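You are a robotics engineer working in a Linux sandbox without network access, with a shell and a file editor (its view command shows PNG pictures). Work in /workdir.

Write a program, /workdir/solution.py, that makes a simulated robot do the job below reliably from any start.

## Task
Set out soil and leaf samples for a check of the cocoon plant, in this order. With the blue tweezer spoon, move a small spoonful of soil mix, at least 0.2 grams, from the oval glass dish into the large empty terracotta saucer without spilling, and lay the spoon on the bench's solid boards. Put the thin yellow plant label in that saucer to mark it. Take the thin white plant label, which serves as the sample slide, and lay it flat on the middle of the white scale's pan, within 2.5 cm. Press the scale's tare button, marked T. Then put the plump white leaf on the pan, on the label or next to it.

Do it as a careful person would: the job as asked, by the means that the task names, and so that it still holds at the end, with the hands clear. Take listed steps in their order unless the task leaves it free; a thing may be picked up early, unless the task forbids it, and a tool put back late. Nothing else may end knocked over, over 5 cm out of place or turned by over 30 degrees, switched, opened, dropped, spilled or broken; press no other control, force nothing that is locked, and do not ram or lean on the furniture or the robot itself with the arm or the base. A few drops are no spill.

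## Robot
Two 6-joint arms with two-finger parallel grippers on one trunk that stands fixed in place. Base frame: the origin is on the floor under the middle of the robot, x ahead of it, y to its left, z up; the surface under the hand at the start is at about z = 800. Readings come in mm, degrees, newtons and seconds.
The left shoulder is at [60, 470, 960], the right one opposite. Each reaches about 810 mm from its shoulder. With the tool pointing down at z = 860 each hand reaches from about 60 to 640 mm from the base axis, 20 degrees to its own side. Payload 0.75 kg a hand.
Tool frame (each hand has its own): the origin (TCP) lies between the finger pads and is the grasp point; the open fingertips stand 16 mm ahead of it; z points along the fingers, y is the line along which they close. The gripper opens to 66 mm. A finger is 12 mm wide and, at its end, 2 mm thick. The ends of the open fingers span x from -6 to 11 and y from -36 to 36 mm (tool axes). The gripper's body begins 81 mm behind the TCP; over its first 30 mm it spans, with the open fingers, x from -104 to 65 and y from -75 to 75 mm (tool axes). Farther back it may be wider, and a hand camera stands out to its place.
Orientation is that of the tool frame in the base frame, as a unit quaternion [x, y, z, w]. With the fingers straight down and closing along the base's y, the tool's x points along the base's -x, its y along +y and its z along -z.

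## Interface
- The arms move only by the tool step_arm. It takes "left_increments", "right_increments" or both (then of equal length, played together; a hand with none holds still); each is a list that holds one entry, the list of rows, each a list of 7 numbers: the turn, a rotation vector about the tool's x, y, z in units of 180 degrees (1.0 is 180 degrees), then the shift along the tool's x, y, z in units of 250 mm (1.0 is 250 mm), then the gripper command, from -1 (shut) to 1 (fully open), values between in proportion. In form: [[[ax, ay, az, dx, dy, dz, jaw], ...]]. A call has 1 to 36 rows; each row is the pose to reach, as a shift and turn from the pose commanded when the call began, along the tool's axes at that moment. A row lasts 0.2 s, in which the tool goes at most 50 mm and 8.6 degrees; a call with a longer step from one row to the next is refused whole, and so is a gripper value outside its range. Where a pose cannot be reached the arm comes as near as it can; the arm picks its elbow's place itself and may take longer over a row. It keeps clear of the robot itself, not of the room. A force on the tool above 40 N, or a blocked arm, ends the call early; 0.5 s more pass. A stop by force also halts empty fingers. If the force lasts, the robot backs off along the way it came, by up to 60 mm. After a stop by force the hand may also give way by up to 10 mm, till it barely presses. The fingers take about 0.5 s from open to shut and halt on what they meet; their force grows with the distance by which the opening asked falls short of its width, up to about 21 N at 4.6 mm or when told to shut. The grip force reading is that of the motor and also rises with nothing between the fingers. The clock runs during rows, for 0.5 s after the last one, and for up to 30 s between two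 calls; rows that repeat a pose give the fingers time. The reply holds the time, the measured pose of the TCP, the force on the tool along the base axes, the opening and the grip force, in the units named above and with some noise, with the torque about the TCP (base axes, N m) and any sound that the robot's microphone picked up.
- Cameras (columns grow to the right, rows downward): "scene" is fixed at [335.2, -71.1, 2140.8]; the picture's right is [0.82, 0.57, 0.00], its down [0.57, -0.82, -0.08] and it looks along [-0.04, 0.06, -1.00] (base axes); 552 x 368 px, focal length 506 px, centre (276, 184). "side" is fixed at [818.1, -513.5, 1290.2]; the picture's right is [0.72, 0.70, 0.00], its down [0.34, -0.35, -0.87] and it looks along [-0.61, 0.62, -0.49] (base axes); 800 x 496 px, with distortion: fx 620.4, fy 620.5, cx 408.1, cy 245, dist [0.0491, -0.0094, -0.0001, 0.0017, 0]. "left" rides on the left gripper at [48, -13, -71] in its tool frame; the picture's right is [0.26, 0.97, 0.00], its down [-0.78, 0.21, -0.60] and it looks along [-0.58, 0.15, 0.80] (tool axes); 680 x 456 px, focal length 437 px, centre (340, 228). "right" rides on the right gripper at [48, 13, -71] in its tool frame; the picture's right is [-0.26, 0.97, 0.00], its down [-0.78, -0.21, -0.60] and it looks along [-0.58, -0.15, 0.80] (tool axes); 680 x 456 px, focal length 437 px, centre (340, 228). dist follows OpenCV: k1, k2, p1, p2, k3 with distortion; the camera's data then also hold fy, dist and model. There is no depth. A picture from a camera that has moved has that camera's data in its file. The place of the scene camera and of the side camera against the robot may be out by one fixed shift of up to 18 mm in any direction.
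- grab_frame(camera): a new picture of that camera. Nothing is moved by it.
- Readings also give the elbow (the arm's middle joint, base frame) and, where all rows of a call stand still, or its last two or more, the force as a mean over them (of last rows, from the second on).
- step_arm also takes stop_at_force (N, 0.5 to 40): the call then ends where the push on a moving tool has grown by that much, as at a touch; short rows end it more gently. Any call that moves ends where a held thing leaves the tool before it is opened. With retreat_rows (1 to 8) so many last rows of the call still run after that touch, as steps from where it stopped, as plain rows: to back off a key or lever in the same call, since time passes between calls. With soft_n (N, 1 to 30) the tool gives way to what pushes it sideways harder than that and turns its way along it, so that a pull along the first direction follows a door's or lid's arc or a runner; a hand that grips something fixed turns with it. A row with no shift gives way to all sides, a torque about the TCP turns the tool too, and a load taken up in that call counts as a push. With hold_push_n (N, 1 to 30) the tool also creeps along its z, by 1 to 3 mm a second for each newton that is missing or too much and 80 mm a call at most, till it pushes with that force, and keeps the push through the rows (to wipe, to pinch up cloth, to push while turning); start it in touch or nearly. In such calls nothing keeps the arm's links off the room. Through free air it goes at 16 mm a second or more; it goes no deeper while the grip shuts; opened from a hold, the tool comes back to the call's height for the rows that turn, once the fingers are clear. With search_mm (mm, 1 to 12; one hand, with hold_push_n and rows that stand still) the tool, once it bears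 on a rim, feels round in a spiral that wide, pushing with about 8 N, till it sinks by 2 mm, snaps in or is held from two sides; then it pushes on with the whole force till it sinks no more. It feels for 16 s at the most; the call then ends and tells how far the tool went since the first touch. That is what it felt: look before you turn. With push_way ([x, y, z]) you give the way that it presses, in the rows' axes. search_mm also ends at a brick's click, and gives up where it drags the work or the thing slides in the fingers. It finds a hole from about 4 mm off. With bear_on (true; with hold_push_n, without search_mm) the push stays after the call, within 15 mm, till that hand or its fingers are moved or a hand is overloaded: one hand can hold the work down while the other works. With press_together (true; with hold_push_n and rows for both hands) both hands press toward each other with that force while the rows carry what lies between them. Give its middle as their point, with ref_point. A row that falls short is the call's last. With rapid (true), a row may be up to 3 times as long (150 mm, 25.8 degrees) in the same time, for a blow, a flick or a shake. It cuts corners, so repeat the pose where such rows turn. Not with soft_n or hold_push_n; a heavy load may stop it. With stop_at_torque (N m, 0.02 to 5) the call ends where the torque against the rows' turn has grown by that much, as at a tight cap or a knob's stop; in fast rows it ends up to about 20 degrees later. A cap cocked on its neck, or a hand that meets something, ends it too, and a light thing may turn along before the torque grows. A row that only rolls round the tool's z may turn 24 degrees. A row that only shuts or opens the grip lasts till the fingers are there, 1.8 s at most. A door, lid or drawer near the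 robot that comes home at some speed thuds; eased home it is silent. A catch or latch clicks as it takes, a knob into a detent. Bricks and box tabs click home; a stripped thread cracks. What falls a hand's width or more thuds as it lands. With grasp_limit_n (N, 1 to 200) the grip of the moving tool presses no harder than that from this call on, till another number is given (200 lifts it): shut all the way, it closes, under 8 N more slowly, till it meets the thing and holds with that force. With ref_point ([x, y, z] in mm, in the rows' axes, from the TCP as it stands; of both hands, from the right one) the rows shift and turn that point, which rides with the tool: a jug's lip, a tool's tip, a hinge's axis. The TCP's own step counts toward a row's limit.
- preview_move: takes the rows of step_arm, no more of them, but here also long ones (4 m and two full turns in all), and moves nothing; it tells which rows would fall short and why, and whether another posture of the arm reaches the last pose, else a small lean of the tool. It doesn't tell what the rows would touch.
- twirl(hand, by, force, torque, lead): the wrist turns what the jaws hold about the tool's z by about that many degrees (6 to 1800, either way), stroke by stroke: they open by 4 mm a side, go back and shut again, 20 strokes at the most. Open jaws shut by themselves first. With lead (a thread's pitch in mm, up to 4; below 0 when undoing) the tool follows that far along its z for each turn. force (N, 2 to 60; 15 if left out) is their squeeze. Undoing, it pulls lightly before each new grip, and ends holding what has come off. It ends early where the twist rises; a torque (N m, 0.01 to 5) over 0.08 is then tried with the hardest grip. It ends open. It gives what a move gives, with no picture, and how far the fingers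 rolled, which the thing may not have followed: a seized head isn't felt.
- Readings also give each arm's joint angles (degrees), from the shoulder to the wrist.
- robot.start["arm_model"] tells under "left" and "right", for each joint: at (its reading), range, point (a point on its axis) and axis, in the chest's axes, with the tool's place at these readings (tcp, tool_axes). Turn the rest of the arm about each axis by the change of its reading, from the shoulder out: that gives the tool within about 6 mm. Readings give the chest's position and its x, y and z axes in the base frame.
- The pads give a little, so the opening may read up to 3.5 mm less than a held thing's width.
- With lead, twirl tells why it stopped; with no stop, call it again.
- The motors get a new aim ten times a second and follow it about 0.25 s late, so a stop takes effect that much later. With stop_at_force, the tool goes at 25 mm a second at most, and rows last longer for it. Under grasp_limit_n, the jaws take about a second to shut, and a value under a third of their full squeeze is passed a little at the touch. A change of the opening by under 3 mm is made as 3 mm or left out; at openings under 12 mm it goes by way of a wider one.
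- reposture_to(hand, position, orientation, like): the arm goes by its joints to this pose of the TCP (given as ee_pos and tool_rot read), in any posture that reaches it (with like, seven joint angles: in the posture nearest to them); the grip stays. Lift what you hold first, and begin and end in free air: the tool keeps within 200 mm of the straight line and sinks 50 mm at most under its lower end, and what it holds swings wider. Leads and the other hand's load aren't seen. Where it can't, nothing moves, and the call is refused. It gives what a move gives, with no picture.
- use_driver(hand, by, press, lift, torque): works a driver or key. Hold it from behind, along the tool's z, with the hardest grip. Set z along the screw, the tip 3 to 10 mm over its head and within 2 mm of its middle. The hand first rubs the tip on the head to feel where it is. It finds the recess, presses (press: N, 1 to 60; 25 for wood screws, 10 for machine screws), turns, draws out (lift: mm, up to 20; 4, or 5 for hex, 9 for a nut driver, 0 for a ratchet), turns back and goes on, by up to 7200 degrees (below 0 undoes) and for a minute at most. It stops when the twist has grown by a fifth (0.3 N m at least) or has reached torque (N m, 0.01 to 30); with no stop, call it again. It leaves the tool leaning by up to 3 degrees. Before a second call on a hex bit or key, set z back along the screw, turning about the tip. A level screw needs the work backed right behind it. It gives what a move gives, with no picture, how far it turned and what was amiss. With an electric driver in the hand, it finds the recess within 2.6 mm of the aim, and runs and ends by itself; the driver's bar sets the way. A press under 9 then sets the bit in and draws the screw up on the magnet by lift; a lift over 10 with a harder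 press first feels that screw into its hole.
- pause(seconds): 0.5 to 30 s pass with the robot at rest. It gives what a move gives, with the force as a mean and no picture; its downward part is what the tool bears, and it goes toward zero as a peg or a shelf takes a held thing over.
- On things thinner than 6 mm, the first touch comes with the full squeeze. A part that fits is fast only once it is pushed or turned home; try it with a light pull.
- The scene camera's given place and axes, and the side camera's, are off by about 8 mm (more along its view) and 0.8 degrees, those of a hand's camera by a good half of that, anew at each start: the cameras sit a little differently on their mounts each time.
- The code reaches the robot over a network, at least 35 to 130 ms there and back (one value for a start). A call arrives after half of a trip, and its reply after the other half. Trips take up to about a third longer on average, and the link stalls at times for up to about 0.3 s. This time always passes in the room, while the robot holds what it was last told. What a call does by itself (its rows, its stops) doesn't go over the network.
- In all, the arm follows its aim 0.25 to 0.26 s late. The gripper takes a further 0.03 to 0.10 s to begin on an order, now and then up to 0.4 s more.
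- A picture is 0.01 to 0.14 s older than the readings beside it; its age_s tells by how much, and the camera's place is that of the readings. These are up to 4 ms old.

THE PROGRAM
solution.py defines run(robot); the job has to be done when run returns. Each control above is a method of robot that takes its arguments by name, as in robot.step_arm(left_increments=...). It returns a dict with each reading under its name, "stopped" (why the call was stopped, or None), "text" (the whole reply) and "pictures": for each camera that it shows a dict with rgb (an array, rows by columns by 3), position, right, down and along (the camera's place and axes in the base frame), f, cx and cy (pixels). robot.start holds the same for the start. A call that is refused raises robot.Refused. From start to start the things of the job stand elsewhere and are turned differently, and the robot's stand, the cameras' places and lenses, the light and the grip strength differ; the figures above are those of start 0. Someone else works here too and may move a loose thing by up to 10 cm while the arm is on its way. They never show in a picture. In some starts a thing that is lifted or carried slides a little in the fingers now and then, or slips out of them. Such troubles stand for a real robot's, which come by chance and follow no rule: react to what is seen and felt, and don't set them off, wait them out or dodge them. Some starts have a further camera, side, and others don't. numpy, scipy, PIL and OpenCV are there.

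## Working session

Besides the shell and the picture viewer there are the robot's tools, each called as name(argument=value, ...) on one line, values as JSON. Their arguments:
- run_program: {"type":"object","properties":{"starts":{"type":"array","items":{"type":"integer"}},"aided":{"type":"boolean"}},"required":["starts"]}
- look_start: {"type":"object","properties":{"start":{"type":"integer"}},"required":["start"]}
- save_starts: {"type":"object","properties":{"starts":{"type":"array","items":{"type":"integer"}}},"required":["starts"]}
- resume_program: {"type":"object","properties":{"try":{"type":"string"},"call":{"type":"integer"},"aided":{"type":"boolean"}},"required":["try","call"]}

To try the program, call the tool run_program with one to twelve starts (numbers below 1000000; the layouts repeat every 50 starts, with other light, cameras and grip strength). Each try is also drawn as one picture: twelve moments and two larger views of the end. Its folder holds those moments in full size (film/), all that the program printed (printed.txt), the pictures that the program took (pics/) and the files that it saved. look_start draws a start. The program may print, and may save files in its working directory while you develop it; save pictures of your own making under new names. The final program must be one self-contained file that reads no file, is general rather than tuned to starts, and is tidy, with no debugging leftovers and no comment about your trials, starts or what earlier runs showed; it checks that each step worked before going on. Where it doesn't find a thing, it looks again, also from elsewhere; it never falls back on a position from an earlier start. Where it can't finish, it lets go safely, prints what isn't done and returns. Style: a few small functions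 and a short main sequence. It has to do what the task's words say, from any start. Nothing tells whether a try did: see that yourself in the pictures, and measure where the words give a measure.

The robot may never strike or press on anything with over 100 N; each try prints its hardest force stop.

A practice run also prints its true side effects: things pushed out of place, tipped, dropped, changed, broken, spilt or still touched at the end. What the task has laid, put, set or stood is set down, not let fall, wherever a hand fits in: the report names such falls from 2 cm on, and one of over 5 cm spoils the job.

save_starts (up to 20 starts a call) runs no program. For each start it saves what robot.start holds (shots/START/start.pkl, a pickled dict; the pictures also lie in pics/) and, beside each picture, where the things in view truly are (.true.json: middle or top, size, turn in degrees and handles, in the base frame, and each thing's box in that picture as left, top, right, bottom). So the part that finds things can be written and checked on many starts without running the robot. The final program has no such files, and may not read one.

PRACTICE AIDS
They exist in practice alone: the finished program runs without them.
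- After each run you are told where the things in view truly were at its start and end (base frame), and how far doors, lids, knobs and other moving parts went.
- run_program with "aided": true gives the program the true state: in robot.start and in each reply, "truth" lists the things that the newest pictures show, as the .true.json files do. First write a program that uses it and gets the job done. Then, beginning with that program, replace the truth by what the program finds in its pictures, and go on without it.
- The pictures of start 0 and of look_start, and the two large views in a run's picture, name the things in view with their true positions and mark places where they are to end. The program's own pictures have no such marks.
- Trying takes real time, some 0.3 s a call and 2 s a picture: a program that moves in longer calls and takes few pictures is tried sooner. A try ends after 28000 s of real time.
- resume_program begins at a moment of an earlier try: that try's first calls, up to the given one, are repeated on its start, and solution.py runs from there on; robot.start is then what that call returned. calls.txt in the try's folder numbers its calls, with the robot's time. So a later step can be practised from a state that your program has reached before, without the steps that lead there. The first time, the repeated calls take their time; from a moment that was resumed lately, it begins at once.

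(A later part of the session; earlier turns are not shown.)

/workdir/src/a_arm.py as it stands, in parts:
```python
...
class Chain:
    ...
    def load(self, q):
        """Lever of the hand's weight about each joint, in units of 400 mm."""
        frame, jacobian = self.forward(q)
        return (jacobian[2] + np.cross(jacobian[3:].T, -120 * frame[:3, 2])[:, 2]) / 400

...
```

View /workdir/start0/pics/000_side.png

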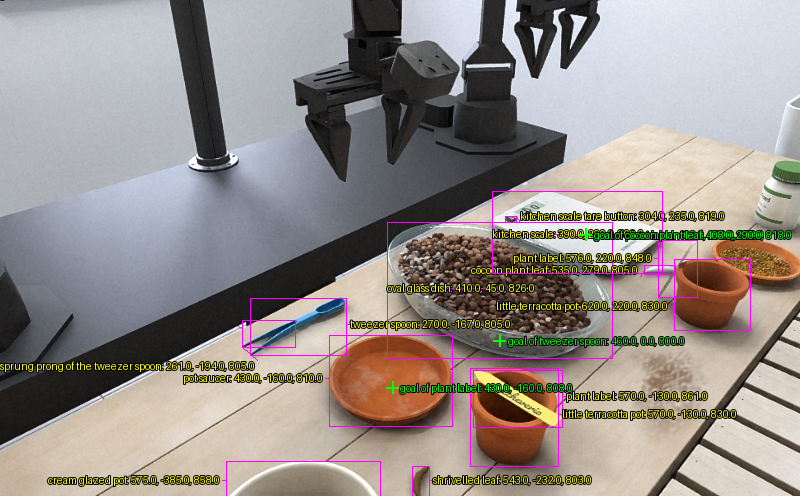

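View /workdir/start0/pics/000_scene.png

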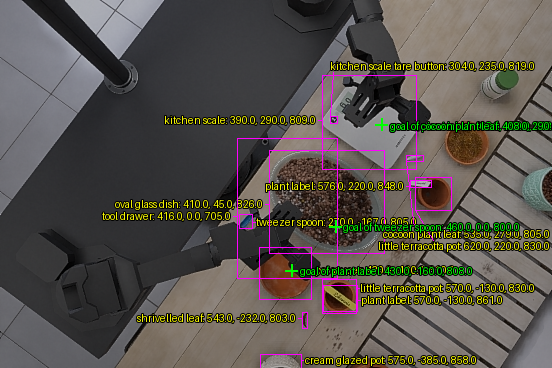

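```bash
cd /workdir && sed -n '/^def calibrate/,$p' dev/see.py; cat dev/e6.py; cat tools/*.py; python3 -c "
import pickle
L=pickle.load(open('dev/layouts.pkl','rb'))
for k,v in L[0].items(): print(k,v)
"; ls runs runs/008*
```

```text
def calibrate(arm, views, names):
    learn_wood(arm, views)
    learn_fingers(arm, views)
    seams = [(view, line) for view in views for line in view.seams()]
    adjust(arm, seams, [], (8, 2))
    for slacks in ((8, 2), (1, 0.5)):
        groups = group([seen for view in views for name in names for seen in view.find(name, least=0.85)[:1]], 30)
        r = adjust(arm, seams, [g for g in groups if len(g) > 1], slacks)
    return seams, groups, r
import pickle
def run(robot):
    R=Arm(robot,'right'); L=Arm(robot,'left'); out=[]
    p=robot.start['pictures']['side']; c=np.array(p['position']); a=np.array(p['along']); r=np.array(p['right']); d=np.array(p['down'])
    R.move(tip_pose([480,-330,1080],45,30))
    for name,yaw,lean in(('x',135,-25),('x',-45,25),('x',135,0)):
        G=tip_pose(c+330*a+40*d,yaw,lean)
        try: R.move(G)
        except Unfinished as e: print(e); continue
        for o in (66,0):
            g=R.grip(o,rows=5); out.append((name,R.tool(),g,robot.grab_frame(camera='side')['pictures']['side']))
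    pickle.dump(out,open('fing.pkl','wb'))
import sys, cv2, numpy as np
def montage(imgs, cols, w=None):
    if w: imgs=[cv2.resize(i,(w,int(i.shape[0]*w/i.shape[1])),interpolation=cv2.INTER_AREA) for i in imgs]
    H=max(i.shape[0] for i in imgs); W=max(i.shape[1] for i in imgs)
    rows=(len(imgs)+cols-1)//cols
    out=np.zeros((rows*H,cols*W,3),np.uint8)
    for k,i in enumerate(imgs):
        out[k//cols*H:k//cols*H+i.shape[0],k%cols*W:k%cols*W+i.shape[1]]=i
    return out
if __name__=='__main__':
    out,cols,w=sys.argv[1],int(sys.argv[2]),int(sys.argv[3])
    imgs=[]
    for f in sys.argv[4:]:
        i=cv2.imread(f)
        if i is None: continue
        if w: i=cv2.resize(i,(w,int(i.shape[0]*w/i.shape[1])),interpolation=cv2.INTER_AREA)
        t=f.replace('/pics/','/')[-34:]
        cv2.putText(i,t,(4,14),0,0.45,(0,0,0),3);cv2.putText(i,t,(4,14),0,0.45,(0,255,255),1)
        imgs.append(i)
    cv2.imwrite(out,montage(imgs,cols))
import sys,pickle,cv2,numpy as np
sys.path.insert(0,'/workdir/tools')
from montage import montage
s,L,G=pickle.load(open(sys.argv[1],'rb'))
side=sys.argv[2]
im=[]
for k,l in enumerate(L):
    if l['side']!=side: continue
    i=l['pic']['rgb'][...,::-1].copy(); cv2.putText(i,str(k),(5,25),0,.9,(0,255,255),2); im.append(i)
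cv2.imwrite(sys.argv[3],montage(im,4,480))
import sys,pickle,cv2,numpy as np,glob
sys.path.insert(0,'/workdir/tools')
from montage import montage
im=[]
for f in sorted(glob.glob(sys.argv[1]+'_start*/survey.pkl')):
    s,L,G=pickle.load(open(f,'rb'))
    for k in map(int,sys.argv[3:]):
        i=L[k]['pic']['rgb'][...,::-1].copy(); cv2.putText(i,f.split('start')[1].split('/')[0],(5,25),0,.9,(0,0,255),2); im.append(i)
cv2.imwrite(sys.argv[2],montage(im,5,400))
tweezer spoon {'name': 'tweezer spoon', 'centre': [270.0, -167.0, 805.0], 'size': [145.0, 19.0, 11.0], 'yaw': 85.0, 'tilt': 0, 'foot_top_z': [800.0, 811.0]}
oval glass dish {'name': 'oval glass dish', 'centre': [410.0, 45.0, 826.0], 'size': [319.0, 224.0, 52.0], 'yaw': 0.0, 'tilt': 0, 'foot_top_z': [800.0, 852.0], 'box': [172, 0, 195, 119]}
pot saucer {'name': 'pot saucer', 'centre': [430.0, -160.0, 810.0], 'size': [136.0, 133.0, 20.0], 'yaw': -90.0, 'tilt': 0, 'foot_top_z': [800.0, 820.0]}
plant label {'name': 'plant label', 'centre': [570.0, -130.0, 861.0], 'size': [100.0, 16.0, 1.0], 'yaw': 0.0, 'tilt': 0, 'foot_top_z': [860.0, 862.0]}
plant labelL {'name': 'plant label', 'centre': [576.0, 220.0, 848.0], 'size': [100.0, 16.0, 1.0], 'yaw': 0.0, 'tilt': 76, 'foot_top_z': [800.0, 897.0], 'box': [239, 240, 273, 335]}
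kitchen scale tare button {'name': 'kitchen scale tare button', 'centre': [304.0, 235.0, 819.0], 'handles': [[304.0, 235.0, 821.0]], 'moves': 'slides', 'axis': [0.0, 0.0, -1.0], 'now': -0.0, 'shut_open': [0.0, 2.0]}
cocoon plant leaf {'name': 'cocoon plant leaf', 'centre': [535.0, 279.0, 805.0], 'size': [47.0, 10.0, 12.0], 'yaw': -129.0, 'tilt': 30, 'foot_top_z': [797.0, 813.0], 'box': [314, 215, 346, 247]}
sprung prong of the tweezer spoon {'name': 'sprung prong of the tweezer spoon', 'centre': [261.0, -194.0, 805.0], 'moves': 'turns', 'axis': [0.0, 0.0, 1.0], 'pivot': [266.0, -169.0, 807.0], 'now': -0.0, 'shut_open': [0.0, 15.0]}
kitchen scale {'name': 'kitchen scale', 'centre': [390.0, 290.0, 809.0], 'size': [170.0, 220.0, 18.0], 'yaw': -90.0, 'tilt': 0, 'foot_top_z': [800.0, 818.0], 'box': [260, 0, 543, 223]}
little terracotta pot {'name': 'little terracotta pot', 'centre': [570.0, -130.0, 830.0], 'size': [83.0, 81.0, 61.0], 'yaw': -90.0, 'tilt': 0, 'foot_top_z': [800.0, 861.0]}
shrivelled leaf {'name': 'shrivelled leaf', 'centre': [543.0, -232.0, 803.0], 'size': [41.0, 14.0, 8.0], 'yaw': -55.0, 'tilt': 17, 'foot_top_z': [797.0, 810.0]}
tool drawer {'name': 'tool drawer', 'centre': [416.0, 0.0, 705.0], 'handles': [[206.0, 0.0, 715.0]], 'moves': 'slides', 'axis': [-1.0, 0.0, 0.0], 'now': 0.0, 'shut_open': [0.0, 320.0]}
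little terracotta potL {'name': 'little terracotta pot', 'centre': [620.0, 220.0, 830.0], 'size': [83.0, 81.0, 61.0], 'yaw': -90.0, 'tilt': 0, 'foot_top_z': [800.0, 861.0], 'box': [207, 259, 295, 353]}
cream glazed pot {'name': 'cream glazed pot', 'centre': [575.0, -385.0, 858.0], 'size': [121.0, 119.0, 117.0], 'yaw': -90.0, 'tilt': 0, 'foot_top_z': [800.0, 917.0]}
runs:
004_start0
005_start0
005_start6
006_start0
007_start0
008_start0
009_start0
009_start113
009_start125
009_start130
009_start16
009_start245
009_start321
009_start6
009_start8
009_start9
010_start0
011_start0

runs/008_start0:
calls.txt
film
film.png
pics
printed.txt
solution.py
```

```bash
cd /workdir && python3 -c "
import pickle,numpy as np
L=pickle.load(open('dev/layouts.pkl','rb'))
def c(l,n,y=True):
    if n not in l: return '      -       '
    t=l[n]; return '%4d %4d'%tuple(t['centre'][:2])+(' %4d'%t['yaw'] if y else '')
print('   spoon | dish | saucer | ylabel | scale | wlabel | leaf | cream | brown')
for i,l in enumerate(L):
    print('%2d'%i,'|'.join([c(l,'tweezer spoon'),c(l,'oval glass dish'),c(l,'pot saucer',0),c(l,'plant label'),c(l,'kitchen scale'),c(l,'plant labelL'),c(l,'cocoon plant leaf'),c(l,'cream glazed pot',0),c(l,'shrivelled leaf',0)]))
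print(set(k for l in L for k in l))
"; python3 -c "
import pickle
s=pickle.load(open('/workdir/shots/0/start.pkl','rb'))
print(s.keys()); print(s['text'][:1500])
import json; print(json.load(open('/workdir/shots/0/pics/000_scene.true.json')) if 0 else '')
"; ls shots/0/pics; cat runs/008_start0/calls.txt | head -60
```

```text
   spoon | dish | saucer | ylabel | scale | wlabel | leaf | cream | brown
 0  270 -167   85| 410   45    0| 430 -160| 570 -130    0| 390  290  -90| 576  220    0| 535  279 -129| 575 -385| 543 -232
 1  269 -293   88| 410   -5    0| 418 -315| 570 -180    0| 390  240  -90| 576  170    0| 540  227 -112|      -       | 543 -282
 2  284 -196  107| 410   45    0| 431 -205| 570 -130    0| 390  290  -90| 576  220    0| 544  244  -35|      -       | 543 -232
 3  270 -219   47| 378   11 -176| 426 -204| 570 -180    0| 390  240  -90| 576  170    0| 512  361 -173| 575 -435| 543 -282
 4  322 -226   86| 410   45    0| 425 -203| 570 -130    0| 390  290  -90| 576  220    0| 532  268   55| 575 -385| 543 -232
 5  275 -238  162| 410   -5    0| 430 -210| 570 -180    0| 390  240  -90| 576  170    0| 608  242    6|      -       | 543 -282
 6  275 -257   92| 410  -55    0| 430 -260| 570 -230    0| 390  190  -90| 576  120    0| 539  221 -129|      -       | 543 -332
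 7  295 -258  126| 410   -5    0| 430 -210| 570 -180    0| 390  240  -90| 576  170    0| 548  329  -78|      -       | 543 -282
 8  275 -222   51| 393  -30   -1| 421 -283| 570 -230    0| 390  190  -90| 576  120    0| 523  143   83| 575 -485| 543 -332
 9  314 -265   67| 410   -5    0| 430 -210| 570 -180    0| 390  240  -90| 576  170    0| 585  240    4| 575 -435| 543 -282
10  324 -265  102| 410   -5    0| 432 -256| 570 -180    0| 390  240  -90| 576  170    0| 523  369  174|      -       | 543 -282
11  271 -236   87| 410   -5    0| 400 -236| 570 -180    0| 390  240  -90| 576  170    0| 527  360  109| 575 -435| 543 -282
12  276 -168  134| 410   45    0| 430 -160| 570 -130    0| 390  290  -90| 576  220    0| 596  303  -18| 575 -385| 543 -232
13  286 -300  143| 410   -5    0| 430 -210| 570 -180    0| 390  240  -90| 576  170    0| 628  249   35| 575 -435| 543 -282
14  281 -197  123| 410   -5    0| 430 -210| 570 -180    0| 390  240  -90| 576  170    0| 529  199   65|      -       | 543 -282
15  289 -346  139| 410  -55    0| 430 -260| 570 -230    0| 390  190  -90| 576  120    0| 489  314 -145|      -       | 543 -332
16  327 -356  139| 460  -55    0| 480 -260| 620 -230    0| 440  190  -90| 626  120    0| 718  198   49|      -       | 593 -332
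17  335 -304   88| 460   -5    0| 480 -210| 620 -180    0| 440  240  -90| 626  170    0| 685  250    6|      -       | 593 -282
18  319 -195  132| 422   16    5| 480 -210| 620 -180    0| 440  240  -90| 626  170    0| 553  367   41|      -       | 593 -282
19  351 -258   72| 419    6   -3| 481 -232| 620 -180    0| 440  240  -90| 626  170    0| 563  370  -93|      -       | 593 -282
20  310 -334  101| 410   -5    0| 432 -266| 570 -180    0| 390  240  -90| 576  170    0| 531  309   88|      -       | 543 -282
21  361 -220   70| 495    0    1| 480 -210| 620 -180    0| 440  240  -90| 626  170    0| 585  202  165|      -       | 593 -282
22  280 -366   61| 402  -52  179| 416 -320| 570 -230    0| 390  190  -90| 576  120    0| 555  172   88|      -       | 543 -332
23  320 -257  117| 460  -55    0| 488 -298| 620 -230    0| 440  190  -90| 626  120    0| 592  292   88|      -       | 593 -332
24  317 -231   54| 460   -5    0| 482 -243| 620 -180    0| 440  240  -90| 626  170    0| 661  251   -7|      -       | 593 -282
25  374 -222   86| 499   52  180| 480 -160| 620 -130    0| 440  290  -90| 626  220    0| 587  287  133|      -       | 593 -232
26  311 -220   70| 410   -5    0| 437 -205| 570 -180    0| 390  240  -90| 576  170    0| 517  356   89| 575 -435| 543 -282
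27  287 -185  138| 410   -5    0| 430 -210| 570 -180    0| 390  240  -90| 576  170    0| 514  376   -9|      -       | 543 -282
28  266 -286  132| 410  -55    0| 433 -305| 570 -230    0| 390  190  -90| 576  120    0| 537  322 -106|      -       | 543 -332
29  293 -315  130| 410  -55    0| 430 -260| 570 -230    0| 390  190  -90| 576  120    0| 484  300 -171| 575 -485| 543 -332
30  286 -155   54| 410   45    0| 430 -160| 570 -130    0| 390  290  -90| 576  220    0| 449  396  165| 575 -385| 543 -232
31  311 -220   70| 479  -10   -1| 444 -236| 570 -180    0| 390  240  -90| 576  170    0| 527  227  120|      -       | 543 -282
32  343 -173   55| 460   45    0| 490 -192| 620 -130    0| 440  290  -90| 626  220    0| 581  415   41|      -       | 593 -232
33  294 -184  103| 365   57    6| 430 -160| 570 -130    0| 390  290  -90| 576  220    0| 626  297  172| 575 -385| 543 -232
34  328 -247   88| 460   -5    0| 454 -233| 620 -180    0| 440  240  -90| 626  170    0| 529  364  -32|      -       | 593 -282
35  294 -300  118| 410  -55    0| 430 -260| 570 -230    0| 390  190  -90| 576  120    0| 501  320 -180|      -       | 543 -332
36  283 -332   78| 410   -5    0| 410 -248| 570 -180    0| 390  240  -90| 576  170    0| 548  359  -86| 575 -435| 543 -282
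37  343 -278  134| 460   45    0| 480 -160| 620 -130    0| 440  290  -90| 626  220    0| 699  296  -29| 625 -385| 593 -232
38  335 -208   88| 410   45    0| 430 -160| 570 -130    0| 390  290  -90| 576  220    0| 544  245   63|      -       | 543 -232
39  248 -254   99| 364    8  177| 430 -210| 570 -180    0| 390  240  -90| 576  170    0| 581  242 -147| 575 -435| 543 -282
40  311 -220   70| 410   -5    0| 430 -210| 570 -180    0| 390  240  -90| 576  170    0| 613  251   -7|      -       | 543 -282
41  293 -291  115| 410   -5    0| 426 -215| 570 -180    0| 390  240  -90| 576  170    0| 562  256 -178| 575 -435| 543 -282
42  292 -210   91| 367   20    1| 430 -210| 570 -180    0| 390  240  -90| 576  170    0| 541  217   83|      -       | 543 -282
43  302 -359  105| 410  -55    0| 432 -275| 570 -230    0| 390  190  -90| 576  120    0| 553  174  -61| 575 -485| 543 -332
44  295 -295   82| 410   -5    0| 430 -210| 570 -180    0| 390  240  -90| 576  170    0| 616  253  -21| 575 -435| 543 -282
45  277 -345   69| 359  -36    4| 430 -260| 570 -230    0| 390  190  -90| 576  120    0| 543  134 -105|      -       | 543 -332
46  271 -179  150| 410   -5    0| 434 -255| 570 -180    0| 390  240  -90| 576  170    0| 537  216  158| 575 -435| 543 -282
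47  320 -219   91| 460   -5    0| 480 -210| 620 -180    0| 440  240  -90| 626  170    0| 659  241  -16|      -       | 593 -282
48  246 -273  106| 410   -5    0| 430 -210| 570 -180    0| 390  240  -90| 576  170    0| 577  235    3| 575 -435| 543 -282
49  351 -216   84| 460   -5    0| 466 -247| 620 -180    0| 440  240  -90| 626  170    0| 577  370   45|      -       |      -       
{'kitchen scale tare button', 'cream glazed pot', 'pot saucer', 'tool drawer', 'little terracotta pot', 'shrivelled leaf', 'plant label', 'plant labelL', 'sprung prong of the tweezer spoon', 'large terracotta pot', 'tweezer spoon', 'little terracotta potL', 'oval glass dish', 'cocoon plant leaf', 'lid', 'kitchen scale', 'fertiliser saucer'}
dict_keys(['stopped', 'text', 'time', 'left_ee_pos', 'left_tool_rot', 'left_wrist_force', 'left_torque', 'left_finger_gap', 'left_finger_force', 'left_joint angles', 'left_elbow', 'right_ee_pos', 'right_tool_rot', 'right_wrist_force', 'right_torque', 'right_finger_gap', 'right_finger_force', 'right_joint angles', 'right_elbow', 'chest position', 'chest axes', 'pictures', 'arm_model'])
time: 0.0
left_ee_pos: [342.2, 241.5, 1074.7]
left_tool_rot: [0.0, 1.0, 0.004, -0.003]
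left_wrist_force: [-1.4, -0.2, -0.2]
left_torque: [0.04, 0.0, 0.01]
left_finger_gap: 66.0
left_finger_force: 0.1
left_joint angles: [39.0, 1.1, 0.0, 85.9, 0.0, 93.5, 39.0]
left_elbow: [111.0, 429.0, 1258.9]
right_ee_pos: [339.3, -101.1, 1026.7]
right_tool_rot: [0.0, 1.0, -0.005, -0.003]
right_wrist_force: [-0.5, 0.4, 0.4]
right_torque: [-0.05, 0.05, 0.0]
right_finger_gap: 66.0
right_finger_force: 0.1
right_joint angles: [52.9, 21.5, 0.0, 66.7, 0.0, 92.5, 52.8]
right_elbow: [160.2, -337.9, 1217.0]
chest position: [-0.0, 0.0, 960.3]
chest axes: [[1.0, -0.0002, 0.0], [0.0002, 1.0, 0.0], [0.0, 0.0, 1.0]]

000_left.json
000_left.png
000_left.true.json
000_right.json
000_right.png
000_right.true.json
000_scene.json
000_scene.png
000_scene.true.json
000_side.json
000_side.png
000_side.true.json
1 3.0 s step_arm
2 5.2 s step_arm
3 5.3 s grab_frame
4 8.7 s step_arm
5 8.8 s grab_frame
6 10.8 s step_arm
7 10.9 s grab_frame
8 13.6 s step_arm
9 15.8 s step_arm
10 16.8 s step_arm
11 16.9 s grab_frame
12 16.9 s grab_frame
13 18.6 s step_arm
14 20.2 s step_arm
15 20.3 s grab_frame
16 23.7 s step_arm
17 23.8 s grab_frame
18 26.2 s step_arm
19 27.2 s step_arm
20 27.3 s grab_frame
21 30.8 s step_arm
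22 30.8 s grab_frame
23 33.0 s step_arm
24 33.1 s grab_frame
25 37.8 s step_arm
26 39.8 s step_arm
27 39.9 s grab_frame
28 42.3 s step_arm
29 43.8 s step_arm
30 43.8 s grab_frame
31 46.1 s step_arm
32 46.2 s grab_frame
33 48.0 s step_arm
34 50.2 s step_arm
35 51.2 s step_arm
36 52.2 s step_arm
37 52.3 s grab_frame
38 53.9 s step_arm
39 54.0 s grab_frame
40 55.2 s step_arm
41 55.3 s grab_frame
42 56.5 s step_arm
43 56.6 s grab_frame
44 57.8 s step_arm
45 57.9 s grab_frame
46 59.1 s step_arm
47 59.2 s grab_frame
48 60.4 s step_arm
49 60.5 s grab_frame
50 62.1 s step_arm
51 62.2 s grab_frame
52 65.2 s step_arm
53 65.3 s grab_frame
54 68.3 s step_arm
55 69.3 s step_arm
56 70.5 s step_arm
57 71.5 s step_arm
58 72.5 s step_arm
59 72.6 s grab_frame
60 76.2 s step_arm
```

```bash
cd /workdir && grep -n -A14 "def look\|def view_pose" dev/ctl.py; cat dev/e5.py; ls runs/008_start0/pics; cat shots/0/pics/000_right.json
```

```text
257:    def look(self):
258-        rgb = self.robot.grab_frame(camera=self.side)
259-        LOOKS.append(dict(side=self.side, q=self.joints(), pic=rgb["pictures"][self.side], truth=rgb.get("truth")))
260-        return rgb
261-
262:    def view_pose(self, point, distance, yaw, lean, pixel=(340, 140)):
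263-        """Tool pose from which the camera shows point at that pixel."""
264-        frame = tip_pose([0, 0, 0], yaw, lean)
265-        ray = np.r_[(np.array(pixel) - CENTRE) / FOCAL, 1]
266-        return shifted(frame, point - apply(frame @ self.mount, distance * ray / np.linalg.norm(ray)))
import pickle
SURVEY = [(400, 260, 380, 0, -10), (320, 270, 340, 40, -10), (400, 30, 380, 50, 5), (560, 200, 360, 20, 20),
          (450, 250, 300, 80, 20), (330, 280, 300, 110, 10), (450, 330, 330, 45, -8), (570, 330, 330, -25, 10), (600, 220, 290, 0, 28), (430, 250, 280, -35, -10)]
def run(robot):
    R=Arm(robot,'right'); L=Arm(robot,'left')
    L.move(tip_pose([300,380,1060]))
    for A,s in((R,-1),(L,1)):
        for x,y,d,yaw,lean in SURVEY:
            A.move(A.view_pose([x,s*y,800],d,-s*yaw,lean)); A.look()
        A.move(tip_pose([300,s*380,1060]))
    pickle.dump((robot.start,LOOKS,LOG),open('survey.pkl','wb'))
000_left.json
000_left.png
000_right.json
000_right.png
000_scene.json
000_scene.png
000_side.json
000_side.png
004_right.json
004_right.png
006_right.json
006_right.png
009_right.json
009_right.png
014_right.json
014_right.png
015_side.json
015_side.png
018_right.json
018_right.png
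021_left.json
021_left.png
024_left.json
024_left.png
027_left.json
027_left.png
029_left.json
029_left.png
033_left.json
033_left.png
037_left.json
037_left.png
039_left.json
039_left.png
045_left.json
045_left.png
047_left.json
047_left.png
050_left.json
050_left.png
052_left.json
052_left.png
054_left.json
054_left.png
056_left.json
056_left.png
059_left.json
059_left.png
061_left.json
061_left.png
063_left.json
063_left.png
070_left.json
070_left.png
074_left.json
074_left.png
081_left.json
081_left.png
082_side.json
082_side.png
{"position": [291.8, -87.8, 1097.6], "right": [0.2557, 0.9667, -0.0114], "down": [0.7783, -0.1988, 0.5955], "along": [0.5734, -0.1611, -0.8032], "f": 436.6, "cx": 340.0, "cy": 228.0, "age_s": 0.053}
```

```bash
cd /workdir && p=runs/008_start0/pics; python3 tools/montage.py view/m.png 4 480 $p/004_right.png $p/009_right.png $p/014_right.png $p/018_right.png $p/021_left.png $p/027_left.png $p/029_left.png $p/033_left.png $p/037_left.png $p/039_left.png $p/061_left.png $p/063_left.png $p/070_left.png $p/074_left.png $p/081_left.png $p/082_side.png
```

```text
(no output)
```

View /workdir/view/m.png

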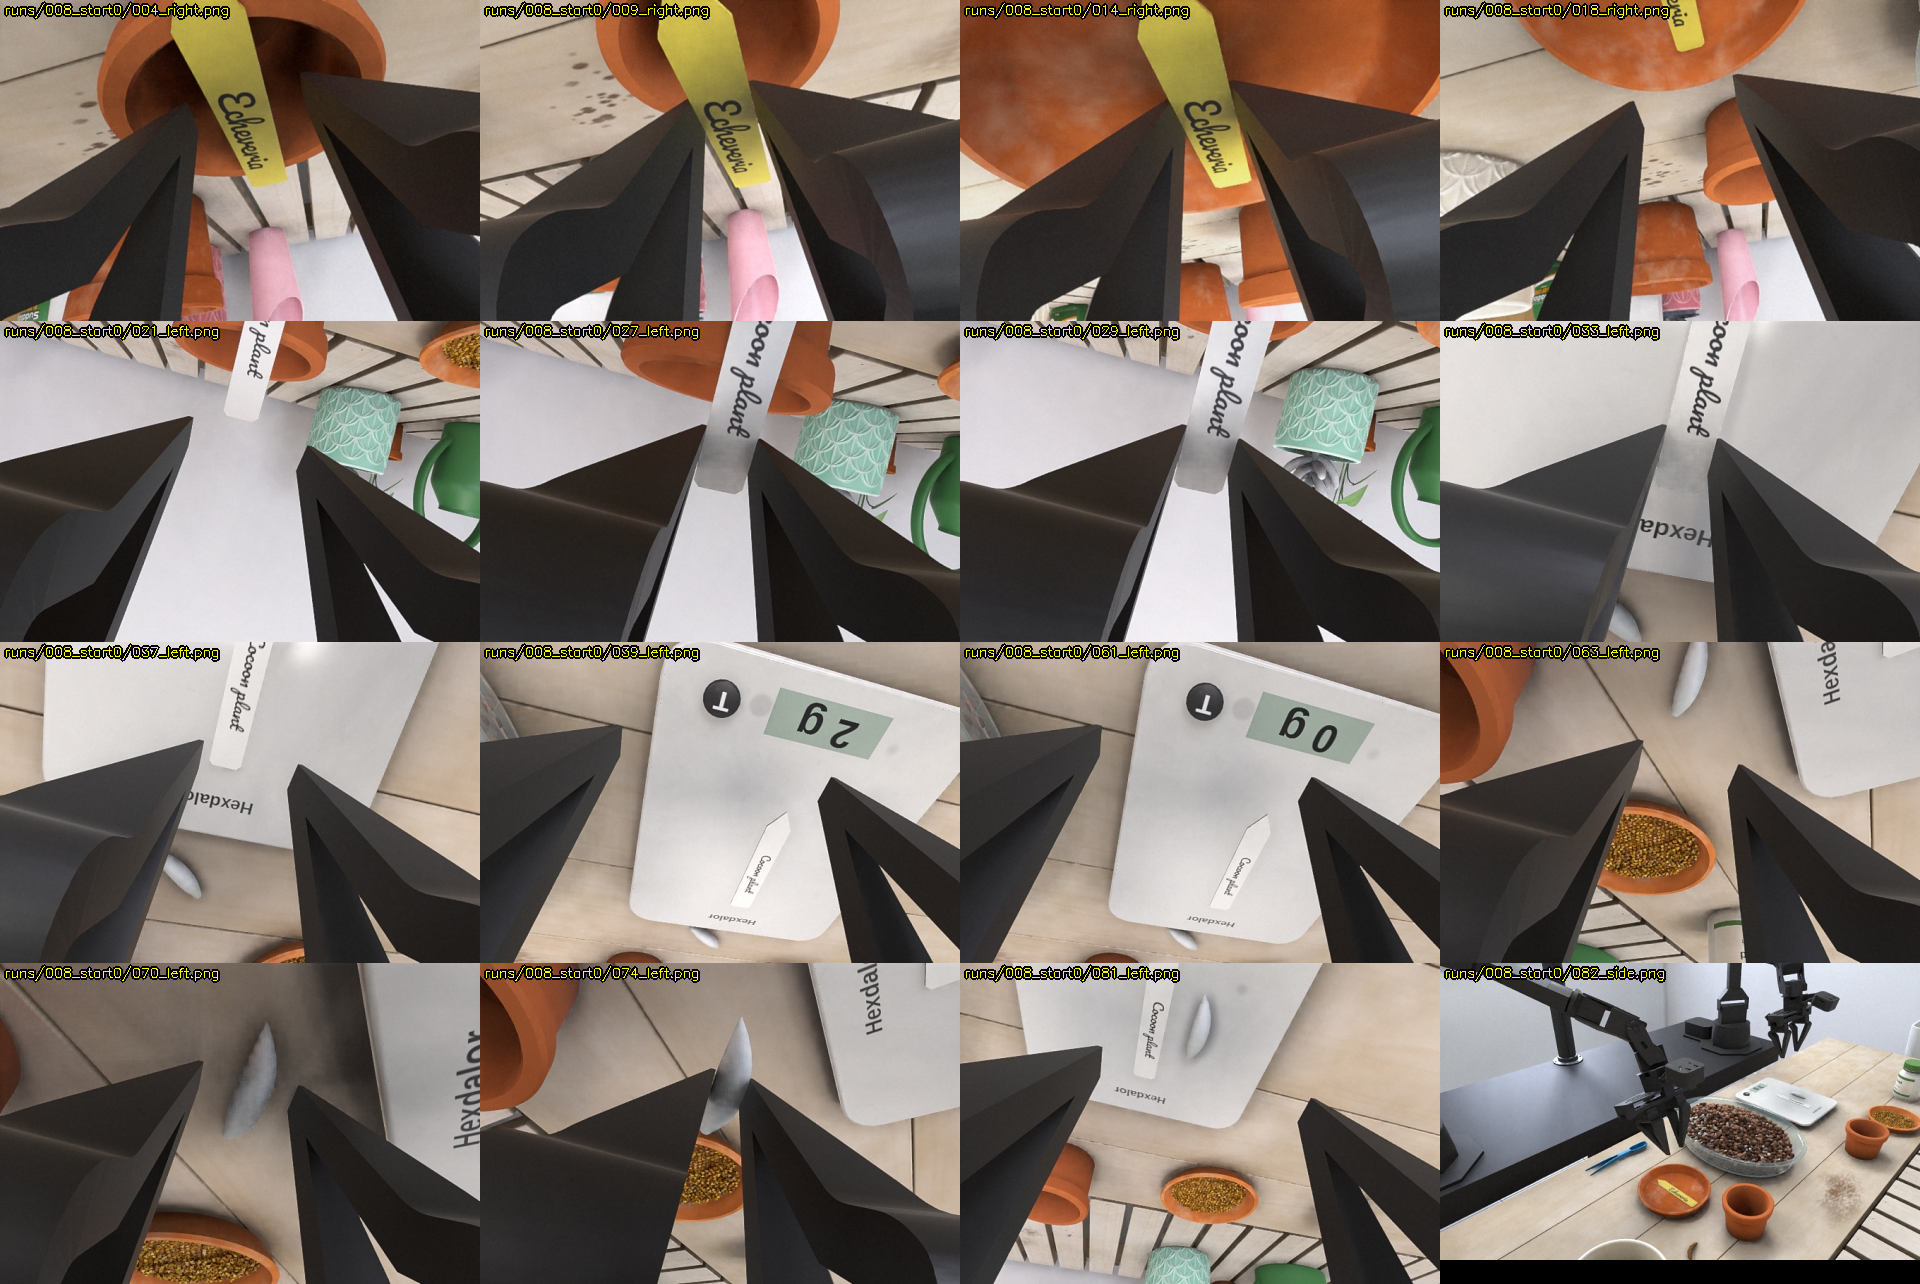

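```bash
cd /workdir && p=runs/007_start0/pics; ls $p/*.png | tr '\n' ' '; python3 tools/montage.py view/m.png 3 640 $(ls $p/*_right.png | tail -6)
```

```text
runs/007_start0/pics/000_left.png runs/007_start0/pics/000_right.png runs/007_start0/pics/000_scene.png runs/007_start0/pics/000_side.png runs/007_start0/pics/011_right.png runs/007_start0/pics/013_right.png runs/007_start0/pics/016_right.png runs/007_start0/pics/019_left.png runs/007_start0/pics/022_left.png runs/007_start0/pics/024_left.png runs/007_start0/pics/025_side.png runs/007_start0/pics/027_left.png runs/007_start0/pics/030_left.png runs/007_start0/pics/032_left.png runs/007_start0/pics/033_right.png runs/007_start0/pics/034_side.png runs/007_start0/pics/037_right.png runs/007_start0/pics/040_right.png runs/007_start0/pics/041_side.png runs/007_start0/pics/043_side.png runs/007_start0/pics/056_right.png 
```

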